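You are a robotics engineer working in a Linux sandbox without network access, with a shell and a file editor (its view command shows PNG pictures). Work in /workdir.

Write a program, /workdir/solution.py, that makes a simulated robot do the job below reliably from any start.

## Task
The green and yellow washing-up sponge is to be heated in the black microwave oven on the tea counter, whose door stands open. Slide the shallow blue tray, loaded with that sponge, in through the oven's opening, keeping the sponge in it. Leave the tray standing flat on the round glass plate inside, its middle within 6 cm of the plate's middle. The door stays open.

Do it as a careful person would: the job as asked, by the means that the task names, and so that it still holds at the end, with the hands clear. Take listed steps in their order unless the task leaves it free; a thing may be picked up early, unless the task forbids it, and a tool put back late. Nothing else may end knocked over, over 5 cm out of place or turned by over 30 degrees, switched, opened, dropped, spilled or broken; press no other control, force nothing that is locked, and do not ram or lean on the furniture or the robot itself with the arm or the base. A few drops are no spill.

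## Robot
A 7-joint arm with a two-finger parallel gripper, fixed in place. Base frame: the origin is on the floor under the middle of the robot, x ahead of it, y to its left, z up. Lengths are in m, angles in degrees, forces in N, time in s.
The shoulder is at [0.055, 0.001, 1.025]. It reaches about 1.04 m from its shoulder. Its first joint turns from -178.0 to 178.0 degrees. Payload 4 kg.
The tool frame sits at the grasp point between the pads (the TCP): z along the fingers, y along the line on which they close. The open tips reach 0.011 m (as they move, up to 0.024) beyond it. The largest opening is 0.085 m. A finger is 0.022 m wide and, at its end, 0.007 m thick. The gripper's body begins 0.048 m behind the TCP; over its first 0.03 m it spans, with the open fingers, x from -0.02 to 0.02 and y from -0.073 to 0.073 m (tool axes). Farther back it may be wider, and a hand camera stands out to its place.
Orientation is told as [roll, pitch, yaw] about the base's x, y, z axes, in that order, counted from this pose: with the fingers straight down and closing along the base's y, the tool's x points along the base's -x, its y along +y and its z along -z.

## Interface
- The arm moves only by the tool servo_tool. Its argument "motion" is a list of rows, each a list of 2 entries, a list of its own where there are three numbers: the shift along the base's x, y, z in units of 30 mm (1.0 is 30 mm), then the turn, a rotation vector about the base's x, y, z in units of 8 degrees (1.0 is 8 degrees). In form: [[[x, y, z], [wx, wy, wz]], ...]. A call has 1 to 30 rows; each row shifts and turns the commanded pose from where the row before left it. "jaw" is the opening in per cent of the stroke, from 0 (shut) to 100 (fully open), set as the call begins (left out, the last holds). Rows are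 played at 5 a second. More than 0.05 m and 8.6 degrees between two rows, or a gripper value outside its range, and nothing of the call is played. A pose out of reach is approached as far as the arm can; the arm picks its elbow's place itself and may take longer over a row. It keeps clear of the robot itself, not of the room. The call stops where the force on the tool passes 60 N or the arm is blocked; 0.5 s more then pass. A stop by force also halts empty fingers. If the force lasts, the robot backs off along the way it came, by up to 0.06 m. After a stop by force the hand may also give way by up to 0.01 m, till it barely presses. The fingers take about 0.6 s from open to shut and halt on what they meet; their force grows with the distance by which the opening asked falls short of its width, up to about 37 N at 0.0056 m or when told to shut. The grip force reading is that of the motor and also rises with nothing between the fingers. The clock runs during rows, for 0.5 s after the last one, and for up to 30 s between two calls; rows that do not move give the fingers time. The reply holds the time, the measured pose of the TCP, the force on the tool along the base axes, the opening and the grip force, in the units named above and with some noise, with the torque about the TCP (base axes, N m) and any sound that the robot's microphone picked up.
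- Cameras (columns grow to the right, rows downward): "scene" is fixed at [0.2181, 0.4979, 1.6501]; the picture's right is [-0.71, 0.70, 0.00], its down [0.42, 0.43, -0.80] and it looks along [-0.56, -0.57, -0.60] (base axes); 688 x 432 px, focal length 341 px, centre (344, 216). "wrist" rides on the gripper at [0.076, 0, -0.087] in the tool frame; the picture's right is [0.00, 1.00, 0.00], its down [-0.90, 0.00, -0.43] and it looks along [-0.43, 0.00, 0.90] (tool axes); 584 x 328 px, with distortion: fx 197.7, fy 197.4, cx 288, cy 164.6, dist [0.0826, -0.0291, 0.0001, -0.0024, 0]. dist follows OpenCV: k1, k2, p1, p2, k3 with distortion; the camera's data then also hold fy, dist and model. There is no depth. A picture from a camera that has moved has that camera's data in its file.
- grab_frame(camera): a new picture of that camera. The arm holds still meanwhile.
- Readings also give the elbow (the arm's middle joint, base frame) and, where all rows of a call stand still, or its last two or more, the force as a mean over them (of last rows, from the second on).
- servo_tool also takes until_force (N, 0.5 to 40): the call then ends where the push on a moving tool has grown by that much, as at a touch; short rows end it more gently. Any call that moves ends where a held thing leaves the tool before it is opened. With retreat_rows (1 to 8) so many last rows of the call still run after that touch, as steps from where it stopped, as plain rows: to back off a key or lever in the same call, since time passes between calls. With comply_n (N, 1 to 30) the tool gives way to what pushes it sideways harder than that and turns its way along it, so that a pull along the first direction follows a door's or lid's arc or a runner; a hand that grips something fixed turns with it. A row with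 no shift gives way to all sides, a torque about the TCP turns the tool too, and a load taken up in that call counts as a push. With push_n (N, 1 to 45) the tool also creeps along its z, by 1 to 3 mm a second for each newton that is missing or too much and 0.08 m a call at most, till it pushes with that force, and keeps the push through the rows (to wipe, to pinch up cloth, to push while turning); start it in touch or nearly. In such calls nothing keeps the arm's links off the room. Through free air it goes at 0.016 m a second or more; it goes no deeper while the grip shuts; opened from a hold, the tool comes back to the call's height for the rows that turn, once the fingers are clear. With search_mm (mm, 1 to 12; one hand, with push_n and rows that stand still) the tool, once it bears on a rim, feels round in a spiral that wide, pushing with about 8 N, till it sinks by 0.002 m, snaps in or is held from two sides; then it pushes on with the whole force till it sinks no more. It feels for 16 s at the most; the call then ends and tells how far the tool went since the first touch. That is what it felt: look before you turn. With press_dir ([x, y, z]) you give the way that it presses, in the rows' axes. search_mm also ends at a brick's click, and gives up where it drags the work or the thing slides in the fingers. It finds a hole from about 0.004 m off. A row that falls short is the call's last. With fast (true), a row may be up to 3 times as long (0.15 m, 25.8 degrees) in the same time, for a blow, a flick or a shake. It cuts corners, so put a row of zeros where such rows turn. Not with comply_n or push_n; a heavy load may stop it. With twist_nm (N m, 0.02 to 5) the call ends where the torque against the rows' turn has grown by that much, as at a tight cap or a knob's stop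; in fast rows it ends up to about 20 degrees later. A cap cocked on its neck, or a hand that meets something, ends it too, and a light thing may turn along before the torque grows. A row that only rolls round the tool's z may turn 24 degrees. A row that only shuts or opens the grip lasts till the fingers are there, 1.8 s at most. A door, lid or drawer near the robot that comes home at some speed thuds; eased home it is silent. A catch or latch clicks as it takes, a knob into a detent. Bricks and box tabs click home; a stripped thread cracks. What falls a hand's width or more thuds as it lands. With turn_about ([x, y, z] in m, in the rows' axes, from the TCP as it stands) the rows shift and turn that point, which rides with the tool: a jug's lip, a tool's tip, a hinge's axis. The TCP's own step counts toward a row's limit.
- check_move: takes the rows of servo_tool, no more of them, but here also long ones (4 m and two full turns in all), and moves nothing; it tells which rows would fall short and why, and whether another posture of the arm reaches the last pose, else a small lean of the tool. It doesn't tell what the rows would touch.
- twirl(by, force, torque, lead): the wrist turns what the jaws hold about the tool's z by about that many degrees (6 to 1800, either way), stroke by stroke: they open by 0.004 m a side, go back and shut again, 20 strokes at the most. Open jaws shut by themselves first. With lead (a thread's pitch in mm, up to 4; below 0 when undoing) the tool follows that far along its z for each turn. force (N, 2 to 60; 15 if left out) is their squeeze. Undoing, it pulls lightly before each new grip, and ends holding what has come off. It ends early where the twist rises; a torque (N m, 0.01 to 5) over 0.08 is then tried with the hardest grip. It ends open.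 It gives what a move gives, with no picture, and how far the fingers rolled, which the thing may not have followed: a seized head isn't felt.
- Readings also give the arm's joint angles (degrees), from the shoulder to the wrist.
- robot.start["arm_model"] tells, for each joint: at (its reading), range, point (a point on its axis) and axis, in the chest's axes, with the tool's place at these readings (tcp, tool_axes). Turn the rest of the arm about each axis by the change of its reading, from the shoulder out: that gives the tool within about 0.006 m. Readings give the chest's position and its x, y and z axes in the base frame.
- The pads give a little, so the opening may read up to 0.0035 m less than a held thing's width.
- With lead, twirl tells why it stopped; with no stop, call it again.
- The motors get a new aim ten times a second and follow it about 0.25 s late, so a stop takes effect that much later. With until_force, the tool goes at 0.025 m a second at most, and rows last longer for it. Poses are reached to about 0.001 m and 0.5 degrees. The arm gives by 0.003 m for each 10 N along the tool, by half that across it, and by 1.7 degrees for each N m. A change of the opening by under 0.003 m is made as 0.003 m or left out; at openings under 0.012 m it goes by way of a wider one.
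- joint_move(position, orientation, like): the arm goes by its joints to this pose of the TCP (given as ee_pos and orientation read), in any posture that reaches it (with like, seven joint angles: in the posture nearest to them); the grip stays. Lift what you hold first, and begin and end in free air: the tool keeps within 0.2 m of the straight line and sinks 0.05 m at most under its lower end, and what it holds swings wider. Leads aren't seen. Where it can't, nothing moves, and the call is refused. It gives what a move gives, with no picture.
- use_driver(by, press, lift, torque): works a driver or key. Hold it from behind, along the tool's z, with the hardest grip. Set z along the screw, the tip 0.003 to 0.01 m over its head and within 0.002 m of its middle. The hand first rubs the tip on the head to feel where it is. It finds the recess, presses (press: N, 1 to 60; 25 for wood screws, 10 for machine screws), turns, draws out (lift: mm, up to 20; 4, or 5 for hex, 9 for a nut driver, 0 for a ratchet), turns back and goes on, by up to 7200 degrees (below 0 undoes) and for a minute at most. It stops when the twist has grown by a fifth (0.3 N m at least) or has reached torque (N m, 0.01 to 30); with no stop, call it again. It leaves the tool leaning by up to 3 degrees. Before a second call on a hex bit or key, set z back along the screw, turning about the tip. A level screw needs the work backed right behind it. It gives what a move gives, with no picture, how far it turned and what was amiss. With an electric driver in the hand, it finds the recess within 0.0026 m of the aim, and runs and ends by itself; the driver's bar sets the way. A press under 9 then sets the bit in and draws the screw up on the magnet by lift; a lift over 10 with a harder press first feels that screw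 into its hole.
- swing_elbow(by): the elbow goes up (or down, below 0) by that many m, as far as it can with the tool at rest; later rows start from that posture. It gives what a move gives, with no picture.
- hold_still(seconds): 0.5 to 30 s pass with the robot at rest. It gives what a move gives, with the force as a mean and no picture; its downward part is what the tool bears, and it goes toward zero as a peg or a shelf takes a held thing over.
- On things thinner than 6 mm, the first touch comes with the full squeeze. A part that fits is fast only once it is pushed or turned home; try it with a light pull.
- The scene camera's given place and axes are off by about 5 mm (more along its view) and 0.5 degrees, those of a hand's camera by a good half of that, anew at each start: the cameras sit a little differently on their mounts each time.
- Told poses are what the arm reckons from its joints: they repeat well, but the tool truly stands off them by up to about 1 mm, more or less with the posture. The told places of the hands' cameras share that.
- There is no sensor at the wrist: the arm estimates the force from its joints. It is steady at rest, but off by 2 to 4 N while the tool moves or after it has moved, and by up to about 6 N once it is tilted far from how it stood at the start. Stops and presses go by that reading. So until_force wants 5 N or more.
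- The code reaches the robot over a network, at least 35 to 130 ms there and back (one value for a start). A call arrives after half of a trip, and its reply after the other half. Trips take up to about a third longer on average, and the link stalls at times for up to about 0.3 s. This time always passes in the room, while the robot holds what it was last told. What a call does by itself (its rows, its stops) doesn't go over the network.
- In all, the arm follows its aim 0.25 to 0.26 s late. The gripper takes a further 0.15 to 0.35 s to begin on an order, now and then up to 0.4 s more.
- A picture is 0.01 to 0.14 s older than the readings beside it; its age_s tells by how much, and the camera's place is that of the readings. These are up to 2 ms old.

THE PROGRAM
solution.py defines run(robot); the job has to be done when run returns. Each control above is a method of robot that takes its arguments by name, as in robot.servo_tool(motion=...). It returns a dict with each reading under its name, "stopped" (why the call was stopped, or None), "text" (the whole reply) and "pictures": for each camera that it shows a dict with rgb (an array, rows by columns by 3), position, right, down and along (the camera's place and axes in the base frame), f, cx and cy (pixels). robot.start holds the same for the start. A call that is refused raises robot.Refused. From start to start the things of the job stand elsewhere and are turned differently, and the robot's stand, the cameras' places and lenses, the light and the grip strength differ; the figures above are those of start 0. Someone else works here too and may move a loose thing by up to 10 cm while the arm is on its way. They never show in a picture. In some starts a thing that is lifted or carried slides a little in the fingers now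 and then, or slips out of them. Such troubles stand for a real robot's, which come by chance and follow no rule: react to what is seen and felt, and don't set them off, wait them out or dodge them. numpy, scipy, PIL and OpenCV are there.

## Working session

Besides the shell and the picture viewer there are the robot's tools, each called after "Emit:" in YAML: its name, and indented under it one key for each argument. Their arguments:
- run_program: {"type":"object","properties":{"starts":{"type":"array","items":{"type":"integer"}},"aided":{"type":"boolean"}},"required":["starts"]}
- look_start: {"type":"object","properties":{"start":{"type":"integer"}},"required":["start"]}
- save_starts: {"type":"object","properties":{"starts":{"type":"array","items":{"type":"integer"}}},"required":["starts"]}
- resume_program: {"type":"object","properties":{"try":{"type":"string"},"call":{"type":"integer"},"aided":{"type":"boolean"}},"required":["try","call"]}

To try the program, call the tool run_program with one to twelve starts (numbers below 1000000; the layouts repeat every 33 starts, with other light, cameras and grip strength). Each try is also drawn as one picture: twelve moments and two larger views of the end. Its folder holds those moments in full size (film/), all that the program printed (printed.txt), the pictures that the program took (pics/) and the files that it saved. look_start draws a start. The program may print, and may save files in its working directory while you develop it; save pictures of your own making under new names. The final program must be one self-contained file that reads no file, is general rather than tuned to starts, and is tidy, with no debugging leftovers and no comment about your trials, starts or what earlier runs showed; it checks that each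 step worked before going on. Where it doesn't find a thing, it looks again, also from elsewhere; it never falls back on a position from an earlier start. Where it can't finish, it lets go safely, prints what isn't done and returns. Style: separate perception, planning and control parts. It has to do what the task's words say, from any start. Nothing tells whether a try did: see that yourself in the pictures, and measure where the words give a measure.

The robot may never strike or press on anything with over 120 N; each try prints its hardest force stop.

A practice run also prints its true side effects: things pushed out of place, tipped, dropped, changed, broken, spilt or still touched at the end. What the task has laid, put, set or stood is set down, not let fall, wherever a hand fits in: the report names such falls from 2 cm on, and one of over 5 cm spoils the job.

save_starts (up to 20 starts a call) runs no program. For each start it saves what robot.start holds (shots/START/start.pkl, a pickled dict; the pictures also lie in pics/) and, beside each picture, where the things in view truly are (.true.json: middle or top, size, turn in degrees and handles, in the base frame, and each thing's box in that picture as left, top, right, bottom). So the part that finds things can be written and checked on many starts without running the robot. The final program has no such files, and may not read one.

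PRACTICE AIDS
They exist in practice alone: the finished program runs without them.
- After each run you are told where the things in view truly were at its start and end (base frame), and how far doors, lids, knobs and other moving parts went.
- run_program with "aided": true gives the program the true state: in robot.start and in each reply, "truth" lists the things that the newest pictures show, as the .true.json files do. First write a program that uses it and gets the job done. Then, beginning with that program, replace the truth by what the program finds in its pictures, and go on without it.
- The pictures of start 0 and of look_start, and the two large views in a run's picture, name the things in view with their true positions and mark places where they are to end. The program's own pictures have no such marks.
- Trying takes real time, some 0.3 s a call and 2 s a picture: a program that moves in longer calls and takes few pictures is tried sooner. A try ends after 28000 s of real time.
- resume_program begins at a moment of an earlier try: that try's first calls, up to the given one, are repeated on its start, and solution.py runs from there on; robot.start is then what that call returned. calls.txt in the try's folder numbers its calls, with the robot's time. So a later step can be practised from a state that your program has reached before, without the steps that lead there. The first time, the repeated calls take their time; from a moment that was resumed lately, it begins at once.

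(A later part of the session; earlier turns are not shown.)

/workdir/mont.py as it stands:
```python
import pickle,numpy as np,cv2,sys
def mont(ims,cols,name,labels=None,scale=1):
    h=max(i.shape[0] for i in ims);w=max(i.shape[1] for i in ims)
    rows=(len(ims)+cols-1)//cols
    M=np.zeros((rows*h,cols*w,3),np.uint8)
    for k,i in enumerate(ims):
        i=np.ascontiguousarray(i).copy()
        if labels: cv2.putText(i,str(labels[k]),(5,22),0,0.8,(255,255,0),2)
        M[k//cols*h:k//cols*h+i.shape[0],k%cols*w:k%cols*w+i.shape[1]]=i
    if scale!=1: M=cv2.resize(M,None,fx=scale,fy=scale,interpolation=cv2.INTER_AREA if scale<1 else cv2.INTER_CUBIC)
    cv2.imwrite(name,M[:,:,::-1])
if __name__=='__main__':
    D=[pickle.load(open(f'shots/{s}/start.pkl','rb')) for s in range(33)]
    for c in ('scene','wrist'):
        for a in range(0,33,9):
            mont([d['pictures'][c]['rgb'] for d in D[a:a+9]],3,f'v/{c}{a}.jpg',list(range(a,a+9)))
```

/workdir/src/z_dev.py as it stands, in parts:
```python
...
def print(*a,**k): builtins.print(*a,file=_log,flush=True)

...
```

Emit:
run_program:
  starts: [5022,5023,5024,5025,5026,5027,5028,5029,5030,5031,5032]
  aided: false

```text
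start 5022: the program ran to its end; ended at 88 s after 36 calls; force stops 0; side effects: none; picture: runs/025_start5022/film.png
truly, at the start (base frame, m): ticket tray middle [0.393, -0.491, 0.915], turned -92.0 degrees; microwave plate top [0.05, -0.752, 0.952], turned 178.0 degrees; microwave door middle [0.259, -0.408, 1.041], turned to 100.0 degrees (shut 0.0, open 100.0); counter sponge middle [0.393, -0.491, 0.92]; microwave power dial middle [-0.164, -0.552, 1.094], turned to 180.0 degrees (shut 0.0, open 180.0)
truly, at the end (base frame, m): ticket tray middle [0.049, -0.727, 0.967], turned -92.0 degrees; microwave door middle [0.259, -0.408, 1.041], turned to 100.0 degrees (shut 0.0, open 100.0); microwave power dial middle [-0.164, -0.552, 1.094], turned to 180.0 degrees (shut 0.0, open 180.0); counter sponge middle [0.049, -0.728, 0.972]; lid middle [0.341, -0.819, 1.11], turned -92.0 degrees; microwave turntable middle [0.05, -0.752, 0.948], turned to 0.0 degrees (shut 0.0, open 90.0); microwave timer dial middle [-0.164, -0.552, 0.997], turned to -0.0 degrees (shut 0.0, open 300.0); water bottle middle [0.341, -0.819, 1.006], turned -92.0 degrees
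truly, parts that move: microwave door turns from 0 (shut) to 100 (open) degrees: 100 at the start, 100 to 100 on the way, 100 at the end; microwave power dial turns from 0 (shut) to 180 (open) degrees: 180 at the start, 180 to 180 on the way, 180 at the end; microwave timer dial turns from 0 (shut) to 300 (open) degrees: -0 at the start, -0 to -0 on the way, -0 at the end; microwave turntable turns from 0 (shut) to 90 (open) degrees: 0 at the start, 0 to 0 on the way, 0 at the end
Done: the tray stands 2.4 cm from the plate's middle.

start 5023: the program ran to its end; ended at 132 s after 52 calls; force stops 0; side effects: none; picture: runs/025_start5023/film.png
truly, at the start (base frame, m): ticket tray middle [0.225, 0.547, 0.915], turned 52.0 degrees; microwave plate top [0.594, 0.526, 0.952], turned -38.0 degrees; microwave power dial middle [0.647, 0.237, 1.094], turned to 180.0 degrees (shut 0.0, open 180.0); microwave door middle [0.222, 0.372, 1.041], turned to 100.0 degrees (shut 0.0, open 100.0); microwave timer dial middle [0.647, 0.237, 0.997], turned to -0.0 degrees (shut 0.0, open 300.0)
truly, at the end (base frame, m): ticket tray middle [0.58, 0.507, 0.967], turned 52.0 degrees; microwave power dial middle [0.647, 0.237, 1.094], turned to 180.0 degrees (shut 0.0, open 180.0); microwave timer dial middle [0.647, 0.237, 0.997], turned to -0.0 degrees (shut 0.0, open 300.0); counter sponge middle [0.58, 0.507, 0.972]; microwave turntable middle [0.594, 0.526, 0.948], turned to 0.1 degrees (shut 0.0, open 90.0); microwave door middle [0.222, 0.372, 1.041], turned to 100.0 degrees (shut 0.0, open 100.0)
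truly, parts that move: microwave power dial turns from 0 (shut) to 180 (open) degrees: 180 at the start, 180 to 180 on the way, 180 at the end; microwave door turns from 0 (shut) to 100 (open) degrees: 100 at the start, 100 to 100 on the way, 100 at the end; microwave timer dial turns from 0 (shut) to 300 (open) degrees: -0 at the start, -0 to -0 on the way, -0 at the end; microwave turntable turns from 0 (shut) to 90 (open) degrees: 0 at the start, 0 to 0.1 on the way, 0.1 at the end
Done: the tray stands 2.3 cm from the plate's middle.

start 5024: the program ran to its end; ended at 118 s after 50 calls; force stops 0; side effects: none; picture: runs/025_start5024/film.png
truly, at the start (base frame, m): ticket tray middle [0.313, -0.525, 0.915], turned -94.0 degrees; microwave plate top [0.015, -0.779, 0.952], turned 176.0 degrees; microwave door middle [0.235, -0.442, 1.041], turned to 100.0 degrees (shut 0.0, open 100.0); counter sponge middle [0.313, -0.525, 0.92]; mug middle [0.461, -0.556, 0.947], turned 176.0 degrees
truly, at the end (base frame, m): ticket tray middle [0.016, -0.75, 0.967], turned -94.0 degrees; microwave power dial middle [-0.192, -0.571, 1.094], turned to 180.0 degrees (shut 0.0, open 180.0); microwave timer dial middle [-0.192, -0.571, 0.997], turned to -0.0 degrees (shut 0.0, open 300.0); counter sponge middle [0.017, -0.751, 0.972]; microwave door middle [0.235, -0.442, 1.041], turned to 100.0 degrees (shut 0.0, open 100.0); microwave turntable middle [0.015, -0.779, 0.948], turned to -0.0 degrees (shut 0.0, open 90.0)
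truly, parts that move: microwave door turns from 0 (shut) to 100 (open) degrees: 100 at the start, 100 to 100 on the way, 100 at the end; microwave power dial turns from 0 (shut) to 180 (open) degrees: 180 at the start, 180 to 180 on the way, 180 at the end; microwave timer dial turns from 0 (shut) to 300 (open) degrees: -0 at the start, -0 to -0 on the way, -0 at the end; microwave turntable turns from 0 (shut) to 90 (open) degrees: 0 at the start, 0 to 0 on the way, -0 at the end
Done: the tray stands 2.8 cm from the plate's middle.

start 5025: the program ran to its end; ended at 86 s after 36 calls; force stops 0; side effects: none; picture: runs/025_start5025/film.png
truly, at the start (base frame, m): ticket tray middle [0.634, -0.102, 0.915], turned -41.0 degrees; microwave plate top [0.628, -0.529, 0.952], turned -131.0 degrees; microwave power dial middle [0.337, -0.571, 1.094], turned to 180.0 degrees (shut 0.0, open 180.0); microwave timer dial middle [0.337, -0.571, 0.997], turned to -0.0 degrees (shut 0.0, open 300.0); microwave door middle [0.489, -0.151, 1.041], turned to 100.0 degrees (shut 0.0, open 100.0)
truly, at the end (base frame, m): ticket tray middle [0.607, -0.514, 0.967], turned -41.0 degrees; microwave door middle [0.489, -0.151, 1.041], turned to 100.0 degrees (shut 0.0, open 100.0); microwave power dial middle [0.337, -0.571, 1.094], turned to 180.0 degrees (shut 0.0, open 180.0); counter sponge middle [0.607, -0.514, 0.972]; lid middle [0.861, -0.344, 1.11], turned -41.0 degrees; microwave turntable middle [0.628, -0.529, 0.948], turned to 0.0 degrees (shut 0.0, open 90.0); microwave timer dial middle [0.337, -0.571, 0.997], turned to -0.0 degrees (shut 0.0, open 300.0); water bottle middle [0.861, -0.344, 1.006], turned -41.0 degrees
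truly, parts that move: microwave power dial turns from 0 (shut) to 180 (open) degrees: 180 at the start, 180 to 180 on the way, 180 at the end; microwave timer dial turns from 0 (shut) to 300 (open) degrees: -0 at the start, -0 to -0 on the way, -0 at the end; microwave door turns from 0 (shut) to 100 (open) degrees: 100 at the start, 100 to 100 on the way, 100 at the end; microwave turntable turns from 0 (shut) to 90 (open) degrees: 0 at the start, 0 to 0 on the way, 0 at the end
Done: the tray stands 2.3 cm from the plate's middle.

start 5026: the program ran to its end; ended at 168 s after 54 calls; force stops 0; side effects: none; picture: runs/025_start5026/film.png
truly, at the start (base frame, m): ticket tray middle [0.567, 0.561, 0.915], turned 0.0 degrees; microwave plate top [0.778, 0.257, 0.952], turned -90.0 degrees; microwave door middle [0.428, 0.455, 1.041], turned to 100.0 degrees (shut 0.0, open 100.0)
truly, at the end (base frame, m): ticket tray middle [0.753, 0.257, 0.967], turned -1.0 degrees; microwave door middle [0.428, 0.455, 1.041], turned to 100.0 degrees (shut 0.0, open 100.0); microwave power dial middle [0.584, 0.037, 1.094], turned to 180.0 degrees (shut 0.0, open 180.0); counter sponge middle [0.753, 0.26, 0.972]; lid middle [0.836, 0.55, 1.11], turned 0.0 degrees; microwave turntable middle [0.778, 0.257, 0.948], turned to -0.0 degrees (shut 0.0, open 90.0); microwave timer dial middle [0.584, 0.037, 0.997], turned to -0.0 degrees (shut 0.0, open 300.0); water bottle middle [0.836, 0.55, 1.006], turned 0.0 degrees
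truly, parts that move: microwave door turns from 0 (shut) to 100 (open) degrees: 100 at the start, 100 to 100 on the way, 100 at the end; microwave power dial turns from 0 (shut) to 180 (open) degrees: 180 at the start, 180 to 180 on the way, 180 at the end; microwave timer dial turns from 0 (shut) to 300 (open) degrees: -0 at the start, -0 to -0 on the way, -0 at the end; microwave turntable turns from 0 (shut) to 90 (open) degrees: 0 at the start, 0 to 0 on the way, -0 at the end
Done: the tray stands 2.5 cm from the plate's middle.

start 5027: the program ran to its end; ended at 82 s after 36 calls; force stops 0; side effects: none; picture: runs/025_start5027/film.png
truly, at the start (base frame, m): ticket tray middle [0.395, -0.436, 0.915], turned -95.0 degrees; microwave plate top [0.066, -0.748, 0.952], turned 175.0 degrees; microwave power dial middle [-0.139, -0.537, 1.094], turned to 180.0 degrees (shut 0.0, open 180.0); microwave timer dial middle [-0.139, -0.537, 0.997], turned to -0.0 degrees (shut 0.0, open 300.0); microwave door middle [0.29, -0.413, 1.041], turned to 100.0 degrees (shut 0.0, open 100.0); microwave turntable middle [0.066, -0.748, 0.948], turned to 0.0 degrees (shut 0.0, open 90.0)
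truly, at the end (base frame, m): ticket tray middle [0.067, -0.723, 0.967], turned -94.0 degrees; microwave door middle [0.29, -0.413, 1.041], turned to 100.0 degrees (shut 0.0, open 100.0); microwave power dial middle [-0.139, -0.537, 1.094], turned to 180.0 degrees (shut 0.0, open 180.0); counter sponge middle [0.068, -0.723, 0.972]; lid middle [0.353, -0.827, 1.11], turned -95.0 degrees; microwave turntable middle [0.066, -0.748, 0.948], turned to -0.0 degrees (shut 0.0, open 90.0); microwave timer dial middle [-0.139, -0.537, 0.997], turned to -0.0 degrees (shut 0.0, open 300.0); water bottle middle [0.353, -0.827, 1.006], turned -95.0 degrees
truly, parts that move: microwave power dial turns from 0 (shut) to 180 (open) degrees: 180 at the start, 180 to 180 on the way, 180 at the end; microwave timer dial turns from 0 (shut) to 300 (open) degrees: -0 at the start, -0 to -0 on the way, -0 at the end; microwave door turns from 0 (shut) to 100 (open) degrees: 100 at the start, 100 to 100 on the way, 100 at the end; microwave turntable turns from 0 (shut) to 90 (open) degrees: 0 at the start, 0 to 0 on the way, -0 at the end
Done: the tray stands 2.4 cm from the plate's middle.

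start 5028: the program ran to its end; ended at 81 s after 36 calls; force stops 0; side effects: none; picture: runs/025_start5028/film.png
truly, at the start (base frame, m): ticket tray middle [0.657, -0.458, 0.915], turned -88.0 degrees; microwave plate top [0.363, -0.706, 0.952], turned -178.0 degrees; microwave door middle [0.547, -0.348, 1.041], turned to 100.0 degrees (shut 0.0, open 100.0)
truly, at the end (base frame, m): ticket tray middle [0.36, -0.681, 0.967], turned -88.0 degrees; microwave door middle [0.547, -0.348, 1.041], turned to 100.0 degrees (shut 0.0, open 100.0); microwave power dial middle [0.135, -0.52, 1.094], turned to 180.0 degrees (shut 0.0, open 180.0); counter sponge middle [0.36, -0.682, 0.972]; microwave timer dial middle [0.135, -0.52, 0.997], turned to -0.0 degrees (shut 0.0, open 300.0); microwave turntable middle [0.363, -0.706, 0.948], turned to -0.0 degrees (shut 0.0, open 90.0); lid middle [0.657, -0.752, 1.11], turned -88.0 degrees
truly, parts that move: microwave door turns from 0 (shut) to 100 (open) degrees: 100 at the start, 100 to 100 on the way, 100 at the end; microwave power dial turns from 0 (shut) to 180 (open) degrees: 180 at the start, 180 to 180 on the way, 180 at the end; microwave timer dial turns from 0 (shut) to 300 (open) degrees: -0 at the start, -0 to -0 on the way, -0 at the end; microwave turntable turns from 0 (shut) to 90 (open) degrees: 0 at the start, 0 to 0 on the way, -0 at the end
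Done: the tray stands 2.3 cm from the plate's middle.

start 5029: the program ran to its end; ended at 89 s after 36 calls; force stops 0; side effects: none; picture: runs/025_start5029/film.png
truly, at the start (base frame, m): ticket tray middle [0.306, -0.428, 0.915], turned -89.0 degrees; microwave plate top [0.007, -0.766, 0.952], turned -179.0 degrees; microwave door middle [0.199, -0.413, 1.041], turned to 100.0 degrees (shut 0.0, open 100.0); counter sponge middle [0.306, -0.428, 0.92]; mug middle [0.456, -0.446, 0.947], turned -179.0 degrees; mug middle [0.596, -0.445, 0.947], turned -179.0 degrees; teaspoon middle [0.528, -0.646, 0.907], turned -179.0 degrees
truly, at the end (base frame, m): ticket tray middle [0.007, -0.741, 0.967], turned -89.0 degrees; microwave power dial middle [-0.216, -0.576, 1.094], turned to 180.0 degrees (shut 0.0, open 180.0); microwave door middle [0.199, -0.413, 1.041], turned to 100.0 degrees (shut 0.0, open 100.0); counter sponge middle [0.007, -0.741, 0.972]; microwave timer dial middle [-0.216, -0.576, 0.997], turned to -0.0 degrees (shut 0.0, open 300.0); microwave turntable middle [0.007, -0.766, 0.948], turned to 0.0 degrees (shut 0.0, open 90.0); lid middle [0.3, -0.819, 1.11], turned -89.0 degrees
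truly, parts that move: microwave door turns from 0 (shut) to 100 (open) degrees: 100 at the start, 100 to 100 on the way, 100 at the end; microwave power dial turns from 0 (shut) to 180 (open) degrees: 180 at the start, 180 to 180 on the way, 180 at the end; microwave timer dial turns from 0 (shut) to 300 (open) degrees: -0 at the start, -0 to -0 on the way, -0 at the end; microwave turntable turns from 0 (shut) to 90 (open) degrees: 0 at the start, 0 to 0 on the way, 0 at the end
Done: the tray stands 2.4 cm from the plate's middle.

start 5030: the program ran to its end; ended at 81 s after 36 calls; force stops 0; side effects: none; picture: runs/025_start5030/film.png
truly, at the start (base frame, m): ticket tray middle [0.311, -0.465, 0.915], turned -87.0 degrees; microwave plate top [0.024, -0.806, 0.952], turned -177.0 degrees; microwave power dial middle [-0.206, -0.624, 1.094], turned to 180.0 degrees (shut 0.0, open 180.0); microwave timer dial middle [-0.206, -0.624, 0.997], turned to -0.0 degrees (shut 0.0, open 300.0); microwave door middle [0.204, -0.446, 1.041], turned to 100.0 degrees (shut 0.0, open 100.0)
truly, at the end (base frame, m): ticket tray middle [0.023, -0.782, 0.967], turned -87.0 degrees; microwave door middle [0.204, -0.446, 1.041], turned to 100.0 degrees (shut 0.0, open 100.0); microwave power dial middle [-0.206, -0.624, 1.094], turned to 180.0 degrees (shut 0.0, open 180.0); counter sponge middle [0.026, -0.783, 0.972]; microwave turntable middle [0.024, -0.806, 0.948], turned to -0.0 degrees (shut 0.0, open 90.0); lid middle [0.319, -0.849, 1.11], turned -87.0 degrees; microwave timer dial middle [-0.206, -0.624, 0.997], turned to -0.0 degrees (shut 0.0, open 300.0); water bottle middle [0.319, -0.849, 1.006], turned -87.0 degrees
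truly, parts that move: microwave power dial turns from 0 (shut) to 180 (open) degrees: 180 at the start, 180 to 180 on the way, 180 at the end; microwave timer dial turns from 0 (shut) to 300 (open) degrees: -0 at the start, -0 to -0 on the way, -0 at the end; microwave door turns from 0 (shut) to 100 (open) degrees: 100 at the start, 100 to 100 on the way, 100 at the end; microwave turntable turns from 0 (shut) to 90 (open) degrees: 0 at the start, 0 to 0 on the way, -0 at the end
Done: the tray stands 2.4 cm from the plate's middle.

start 5031: the program ran to its end; ended at 88 s after 36 calls; force stops 0; side effects: none; picture: runs/025_start5031/film.png
truly, at the start (base frame, m): ticket tray middle [0.52, 0.273, 0.915], turned -5.0 degrees; microwave plate top [0.824, -0.06, 0.952], turned -95.0 degrees; microwave door middle [0.493, 0.169, 1.041], turned to 100.0 degrees (shut 0.0, open 100.0); counter sponge middle [0.52, 0.273, 0.92]; microwave timer dial middle [0.612, -0.262, 0.997], turned to -0.0 degrees (shut 0.0, open 300.0)
truly, at the end (base frame, m): ticket tray middle [0.798, -0.057, 0.967], turned -5.0 degrees; microwave door middle [0.493, 0.169, 1.041], turned to 100.0 degrees (shut 0.0, open 100.0); microwave power dial middle [0.612, -0.262, 1.094], turned to 180.0 degrees (shut 0.0, open 180.0); counter sponge middle [0.798, -0.053, 0.972]; microwave turntable middle [0.824, -0.06, 0.948], turned to 0.0 degrees (shut 0.0, open 90.0); lid middle [0.908, 0.226, 1.11], turned -5.0 degrees; microwave timer dial middle [0.612, -0.262, 0.997], turned to -0.0 degrees (shut 0.0, open 300.0); water bottle middle [0.908, 0.226, 1.006], turned -5.0 degrees
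truly, parts that move: microwave door turns from 0 (shut) to 100 (open) degrees: 100 at the start, 100 to 100 on the way, 100 at the end; microwave timer dial turns from 0 (shut) to 300 (open) degrees: -0 at the start, -0 to -0 on the way, -0 at the end; microwave power dial turns from 0 (shut) to 180 (open) degrees: 180 at the start, 180 to 180 on the way, 180 at the end; microwave turntable turns from 0 (shut) to 90 (open) degrees: 0 at the start, 0 to 0 on the way, 0 at the end
Done: the tray stands 2.5 cm from the plate's middle.

start 5032: the program ran to its end; ended at 84 s after 36 calls; force stops 0; side effects: none; picture: runs/025_start5032/film.png
truly, at the start (base frame, m): ticket tray middle [0.527, -0.398, 0.915], turned -85.0 degrees; microwave plate top [0.256, -0.753, 0.952], turned -175.0 degrees; microwave door middle [0.419, -0.385, 1.041], turned to 100.0 degrees (shut 0.0, open 100.0); counter sponge middle [0.527, -0.398, 0.92]; microwave power dial middle [0.018, -0.581, 1.094], turned to 180.0 degrees (shut 0.0, open 180.0)
truly, at the end (base frame, m): ticket tray middle [0.255, -0.726, 0.967], turned -84.0 degrees; microwave door middle [0.419, -0.385, 1.041], turned to 100.0 degrees (shut 0.0, open 100.0); microwave power dial middle [0.018, -0.581, 1.094], turned to 180.0 degrees (shut 0.0, open 180.0); counter sponge middle [0.256, -0.726, 0.972]; microwave turntable middle [0.256, -0.753, 0.948], turned to 0.0 degrees (shut 0.0, open 90.0); lid middle [0.553, -0.782, 1.11], turned -85.0 degrees; microwave timer dial middle [0.018, -0.581, 0.997], turned to -0.0 degrees (shut 0.0, open 300.0); water bottle middle [0.553, -0.782, 1.006], turned -85.0 degrees
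truly, parts that move: microwave door turns from 0 (shut) to 100 (open) degrees: 100 at the start, 100 to 100 on the way, 100 at the end; microwave power dial turns from 0 (shut) to 180 (open) degrees: 180 at the start, 180 to 180 on the way, 180 at the end; microwave timer dial turns from 0 (shut) to 300 (open) degrees: -0 at the start, -0 to -0 on the way, -0 at the end; microwave turntable turns from 0 (shut) to 90 (open) degrees: 0 at the start, 0 to 0 on the way, 0 at the end
Done: the tray stands 2.6 cm from the plate's middle.
```

```bash
cd /workdir && head -5 runs/024_start5017/calls.txt | cut -c1-250; for s in 023_start5004 023_start5009 024_start5013 024_start5017 024_start5019 024_start5021 025_start5023 025_start5026 025_start5024 023_start5000; do echo "== $s"; python - <<EOF
import re
out=[]
for l in open('runs/$s/calls.txt'):
    out.append(l.strip()[:0])
print(len(out))
EOF
done; cut -c1-170 runs/024_start5017/calls.txt
```

```text
1 1.8 s servo_tool
2 3.8 s servo_tool
3 11.7 s joint_move
4 11.7 s grab_frame
5 11.9 s grab_frame
== 023_start5004
38
== 023_start5009
38
== 024_start5013
52
== 024_start5017
47
== 024_start5019
38
== 024_start5021
57
== 025_start5023
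52
== 025_start5026
54
== 025_start5024
50
== 023_start5000
36
1 1.8 s servo_tool
2 3.8 s servo_tool
3 11.7 s joint_move
4 11.7 s grab_frame
5 11.9 s grab_frame
6 16.0 s joint_move
7 16.1 s grab_frame
8 20.8 s joint_move
9 20.8 s grab_frame
10 23.6 s joint_move
11 23.7 s grab_frame
12 24.3 s grab_frame
13 27.1 s servo_tool
14 27.1 s grab_frame
15 29.0 s servo_tool
16 29.1 s grab_frame
17 43.1 s joint_move
18 46.8 s servo_tool
19 46.9 s grab_frame
20 50.7 s servo_tool
21 52.5 s servo_tool
22 54.0 s servo_tool
23 56.0 s servo_tool
24 57.2 s servo_tool
25 57.3 s grab_frame
26 61.2 s servo_tool
27 63.2 s servo_tool
28 64.8 s servo_tool
29 66.6 s servo_tool
30 67.8 s servo_tool
31 67.9 s grab_frame
32 71.7 s servo_tool
33 73.5 s servo_tool
34 75.3 s servo_tool
35 75.4 s grab_frame
36 82.2 s servo_tool
37 83.5 s servo_tool
38 83.5 s grab_frame
39 87.8 s servo_tool
40 87.9 s grab_frame
41 92.9 s servo_tool
42 93.0 s grab_frame
43 94.9 s servo_tool
44 96.7 s servo_tool
45 103.3 s servo_tool
46 103.3 s grab_frame
47 109.0 s servo_tool
```

```bash
cd /workdir && cat > seq.py <<'EOF'
import sys,glob
for r in sys.argv[1:]:
  for d in sorted(glob.glob(f'runs/{r}_start*')):
    s=''.join({'servo_tool':'s','joint_move':'J','grab_frame':'.'}[l.split()[3]] for l in open(d+'/calls.txt'))
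    print(d.split('start')[1],len(s),s)
EOF
python seq.py 023 024 025; ls runs/024_start5017/pics runs/024_start5021/pics | grep png | tr '\n' ' '
python - <<'EOF'
import glob,numpy as np
from PIL import Image
from mont import mont
ims=[];lab=[]
for d in ['024_start5017']:
    for p in sorted(glob.glob(f'runs/{d}/pics/*wrist.png'))[-9:]:
        ims.append(np.array(Image.open(p).convert('RGB')));lab.append(d[-4:]+' '+p[-13:-10])
mont(ims,3,'v/b.jpg',lab,0.8)
ims=[];lab=[]
for d in sorted(glob.glob('runs/02[45]_start*')):
    p=sorted(glob.glob(d+'/pics/*wrist*.png'))[-1]
    ims.append(np.array(Image.open(p).convert('RGB'))[40:260,100:480]);lab.append(d[-4:])
mont(ims,5,'v/a.jpg',lab,0.8)
EOF
```

```text
5000 36 ssJ..J.J.J..s.s.Js.sss.ss.s.s.ssss.s
5001 36 ssJ..J.J.J..s.s.Js.sss.ss.s.s.ssss.s
5002 36 ssJ..J.J.J..s.s.Js.sss.ss.s.s.ssss.s
5003 36 ssJ..J.J.J..s.s.Js.sss.ss.s.s.ssss.s
5004 38 ssJ..J.J.J..J.s.s.Js.sss.ss.s.s.ssss.s
5005 36 ssJ..J.J.J..s.s.Js.sss.ss.s.s.ssss.s
5006 36 ssJ..J.J.J..s.s.Js.sss.ss.s.s.ssss.s
5007 50 ssJ..J.J.J..s.s.Js.sss.ss.sss.sJs.sss.s.s.s.ssss.s
5008 36 ssJ..J.J.J..s.s.Js.sss.ss.s.s.ssss.s
5009 38 ssJ..J.J.J..J.s.s.Js.sss.ss.s.s.ssss.s
5010 50 ssJ..J.J.J..s.s.Js.sss.ss.sss.sJs.sss.s.s.s.ssss.s
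5011 36 ssJ..J.J.J..s.s.Js.sss.ss.s.s.ssss.s
5012 50 ssJ..J.J.J..s.s.Js.sss.ss.sss.sJs.sss.s.s.s.ssss.s
5013 52 ssJ..J.J.J..s.s.Js.sssss.sss.sssss.sss.ss.s.s.ssss.s
5014 36 ssJ..J.J.J..s.s.Js.sss.ss.s.s.ssss.s
5015 36 ssJ..J.J.J..s.s.Js.sss.ss.s.s.ssss.s
5016 36 ssJ..J.J.J..s.s.Js.sss.ss.s.s.ssss.s
5017 47 ssJ..J.J.J..s.s.Js.sssss.sssss.sss.ss.s.s.sss.s
5018 36 ssJ..J.J.J..s.s.Js.sss.ss.s.s.ssss.s
5019 38 ssJ..J.J.J..J.s.s.Js.sss.ss.s.s.ssss.s
5020 35 ssJ..J.J.J..s.s.Js.sss.ss.s.s.sss.s
5021 57 ssJ..J.J.J..s.s.Js.sss.ss.ssss.sJs.sssss.sss.s.s.s.ssss.s
5022 36 ssJ..J.J.J..s.s.Js.sss.ss.s.s.ssss.s
5023 52 ssJ..J.J.J..J.s.s.Js.sss.ss.sss.sJs.sss.s.s.s.ssss.s
5024 50 ssJ..J.J.J..s.s.Js.sss.ss.sss.sJs.sss.s.s.s.ssss.s
5025 36 ssJ..J.J.J..s.s.Js.sss.ss.s.s.ssss.s
5026 54 sJJJJsJ..J.J.J..s.s.Js.sss.ss.sss.sJs.sss.s.s.s.ssss.s
5027 36 ssJ..J.J.J..s.s.Js.sss.ss.s.s.ssss.s
5028 36 ssJ..J.J.J..s.s.Js.sss.ss.s.s.ssss.s
5029 36 ssJ..J.J.J..s.s.Js.sss.ss.s.s.ssss.s
5030 36 ssJ..J.J.J..s.s.Js.sss.ss.s.s.ssss.s
5031 36 ssJ..J.J.J..s.s.Js.sss.ss.s.s.ssss.s
5032 36 ssJ..J.J.J..s.s.Js.sss.ss.s.s.ssss.s
000_scene.png 000_wrist.png 005_wrist.png 006_scene.png 008_wrist.png 011_wrist.png 013_wrist.png 014_wrist.png 017_wrist.png 019_wrist.png 023_wrist.png 031_wrist.png 039_wrist.png 044_wrist.png 048_wrist.png 051_wrist.png 054_wrist.png 059_wrist.png 000_scene.png 000_wrist.png 005_wrist.png 006_scene.png 008_wrist.png 011_wrist.png 013_wrist.png 014_wrist.png 017_wrist.png 019_wrist.png 023_wrist.png 028_wrist.png 032_wrist.png 039_wrist.png 045_wrist.png 052_wrist.png 057_wrist.png 060_wrist.png 062_wrist.png 065_wrist.png 071_wrist.png 
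```

View /workdir/v/a.jpg

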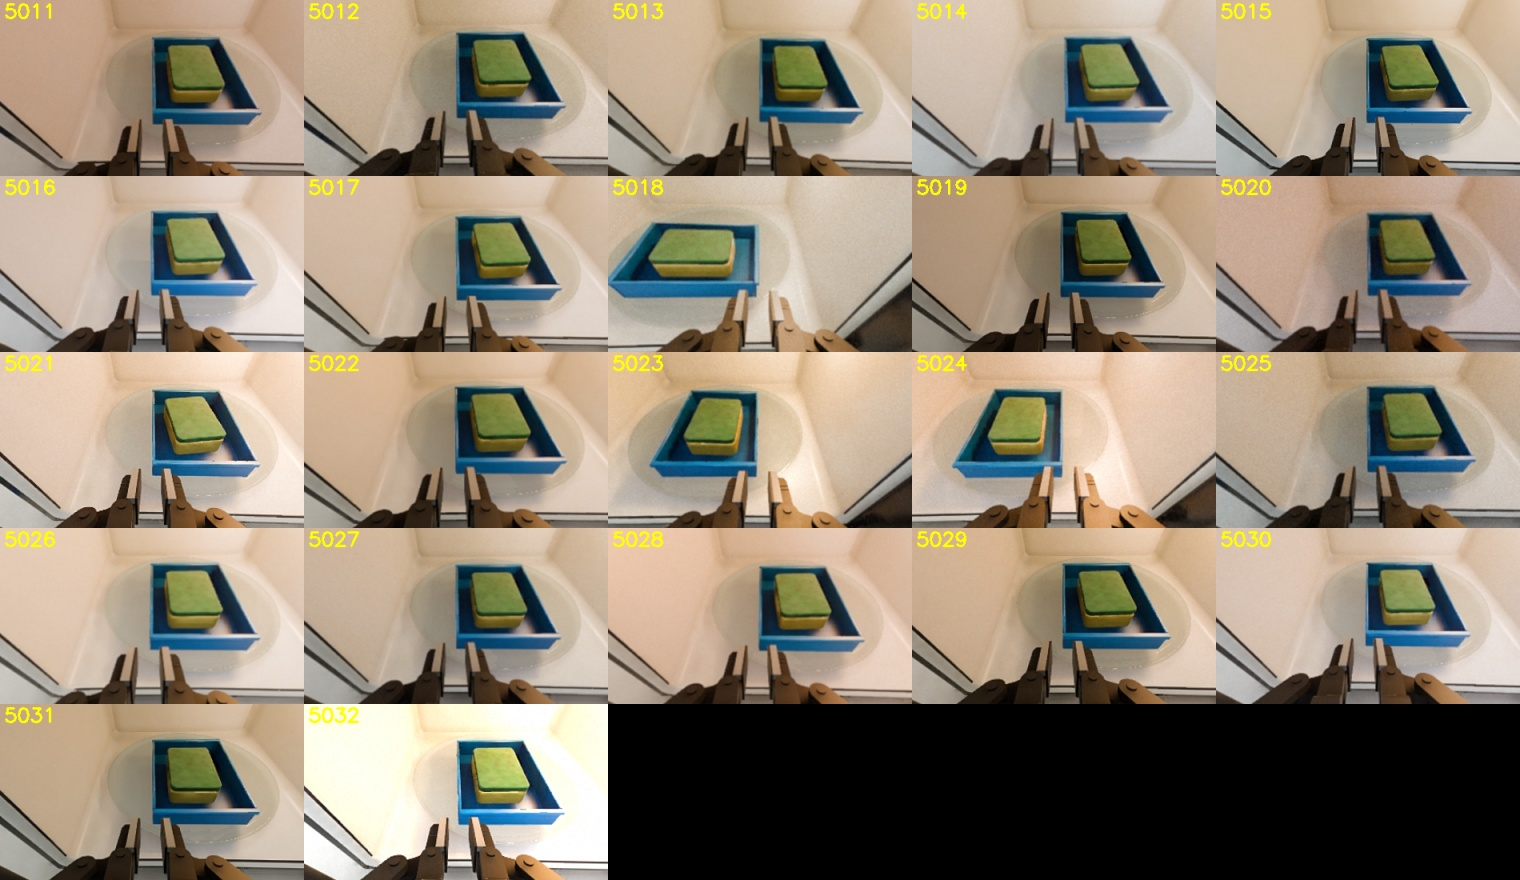

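View /workdir/v/b.jpg

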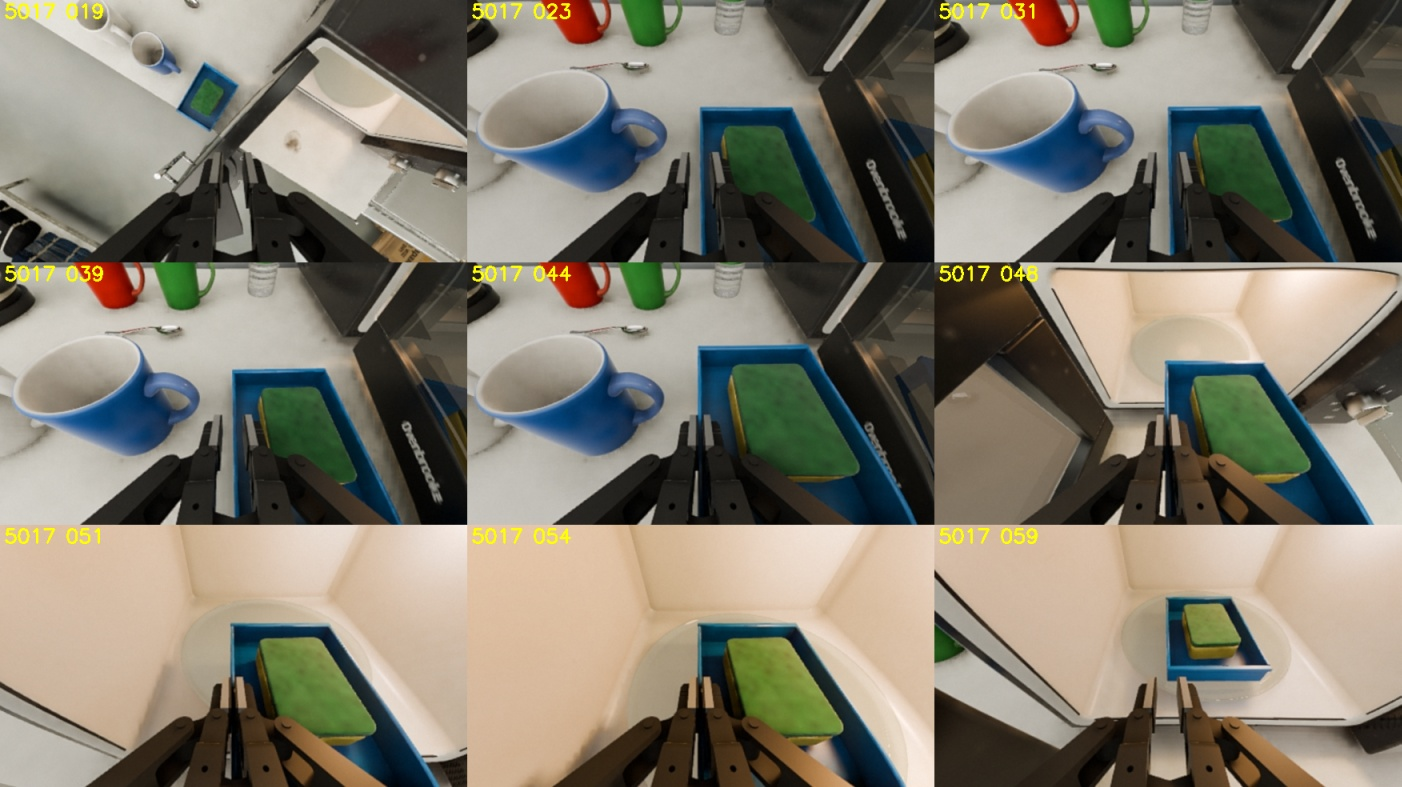

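```bash
cd /workdir && python - <<'EOF'
import glob,numpy as np
from PIL import Image
from mont import mont
ims=[];lab=[]
for d,sl in [('024_start5013',slice(-9,-3)),('024_start5021',slice(-9,-3))]:
    for p in sorted(glob.glob(f'runs/{d}/pics/*wrist.png'))[sl]:
        ims.append(np.array(Image.open(p).convert('RGB')));lab.append(d[-4:]+' '+p[-13:-10])
mont(ims,3,'v/b.jpg',lab,0.8)
P={5000:(-.022,-.725,-.021,-.749),5001:(.059,-.743,.061,-.767),5002:(.138,-.728,.136,-.753),5003:(.037,-.774,.036,-.798),5004:(.12,-.735,.122,-.759),5005:(.603,-.504,.624,-.519),5006:(.106,-.742,.105,-.766),5007:(.433,.636,.448,.653),5008:(.008,-.797,.008,-.823),5009:(.517,-.592,.535,-.61),5010:(.496,.597,.508,.616),
5011:(-.007,-.774,-.005,-.799),5012:(.259,-.707,.257,-.731),5013:(.253,-.694,.255,-.719),5014:(.039,-.736,.037,-.761),5015:(.198,-.722,.198,-.746),5016:(-.009,-.744,-.008,-.769),5017:(.469,-.596,.486,-.615),5018:(.475,-.628,.5,-.653),5019:(-.018,-.755,-.017,-.779),5020:(-.006,-.748,-.005,-.773),5021:(.411,.634,.43,.651),
5022:(.049,-.727,.05,-.752),5023:(.58,.507,.594,.526),5024:(.016,-.75,.015,-.779),5025:(.607,-.514,.628,-.529),5026:(.753,.257,.778,.257),5027:(.067,-.723,.066,-.748),5028:(.36,-.681,.363,-.706),5029:(.007,-.741,.007,-.766),5030:(.023,-.782,.024,-.806),5031:(.798,-.057,.824,-.06),5032:(.255,-.726,.256,-.753)}
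d=[100*np.hypot(a-c,b-e) for a,b,c,e in P.values()];print(len(d),min(d),max(d))
EOF
cmp solution.py runs/025_start5032/solution.py && echo same; grep -n -i -E "open\(|truth|pickle|imwrite|print\(|debug|TODO|start [0-9]" solution.py
```

```text
33 2.2472205054244254 3.535533905932741
same
1466:        print(f"Not done: the loaded tray is not in place on the oven's plate: {reason}.")
1470:        print(f"Done: the tray stands {100 * off_plate(job.tray):.1f} cm from the plate's middle.")
```

View /workdir/v/b.jpg

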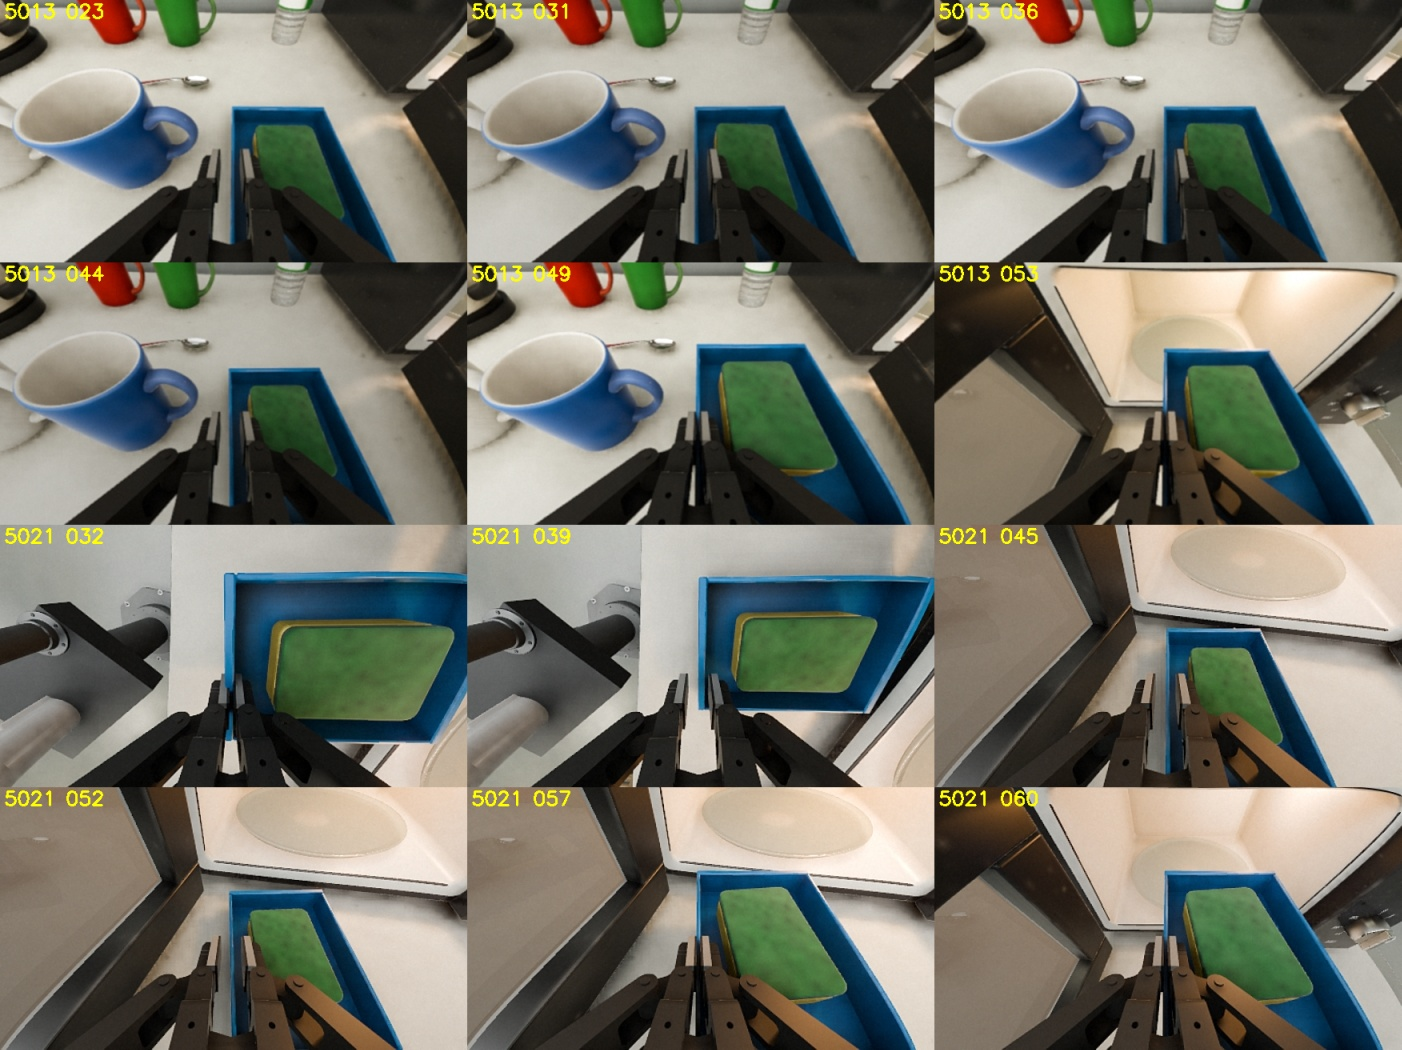

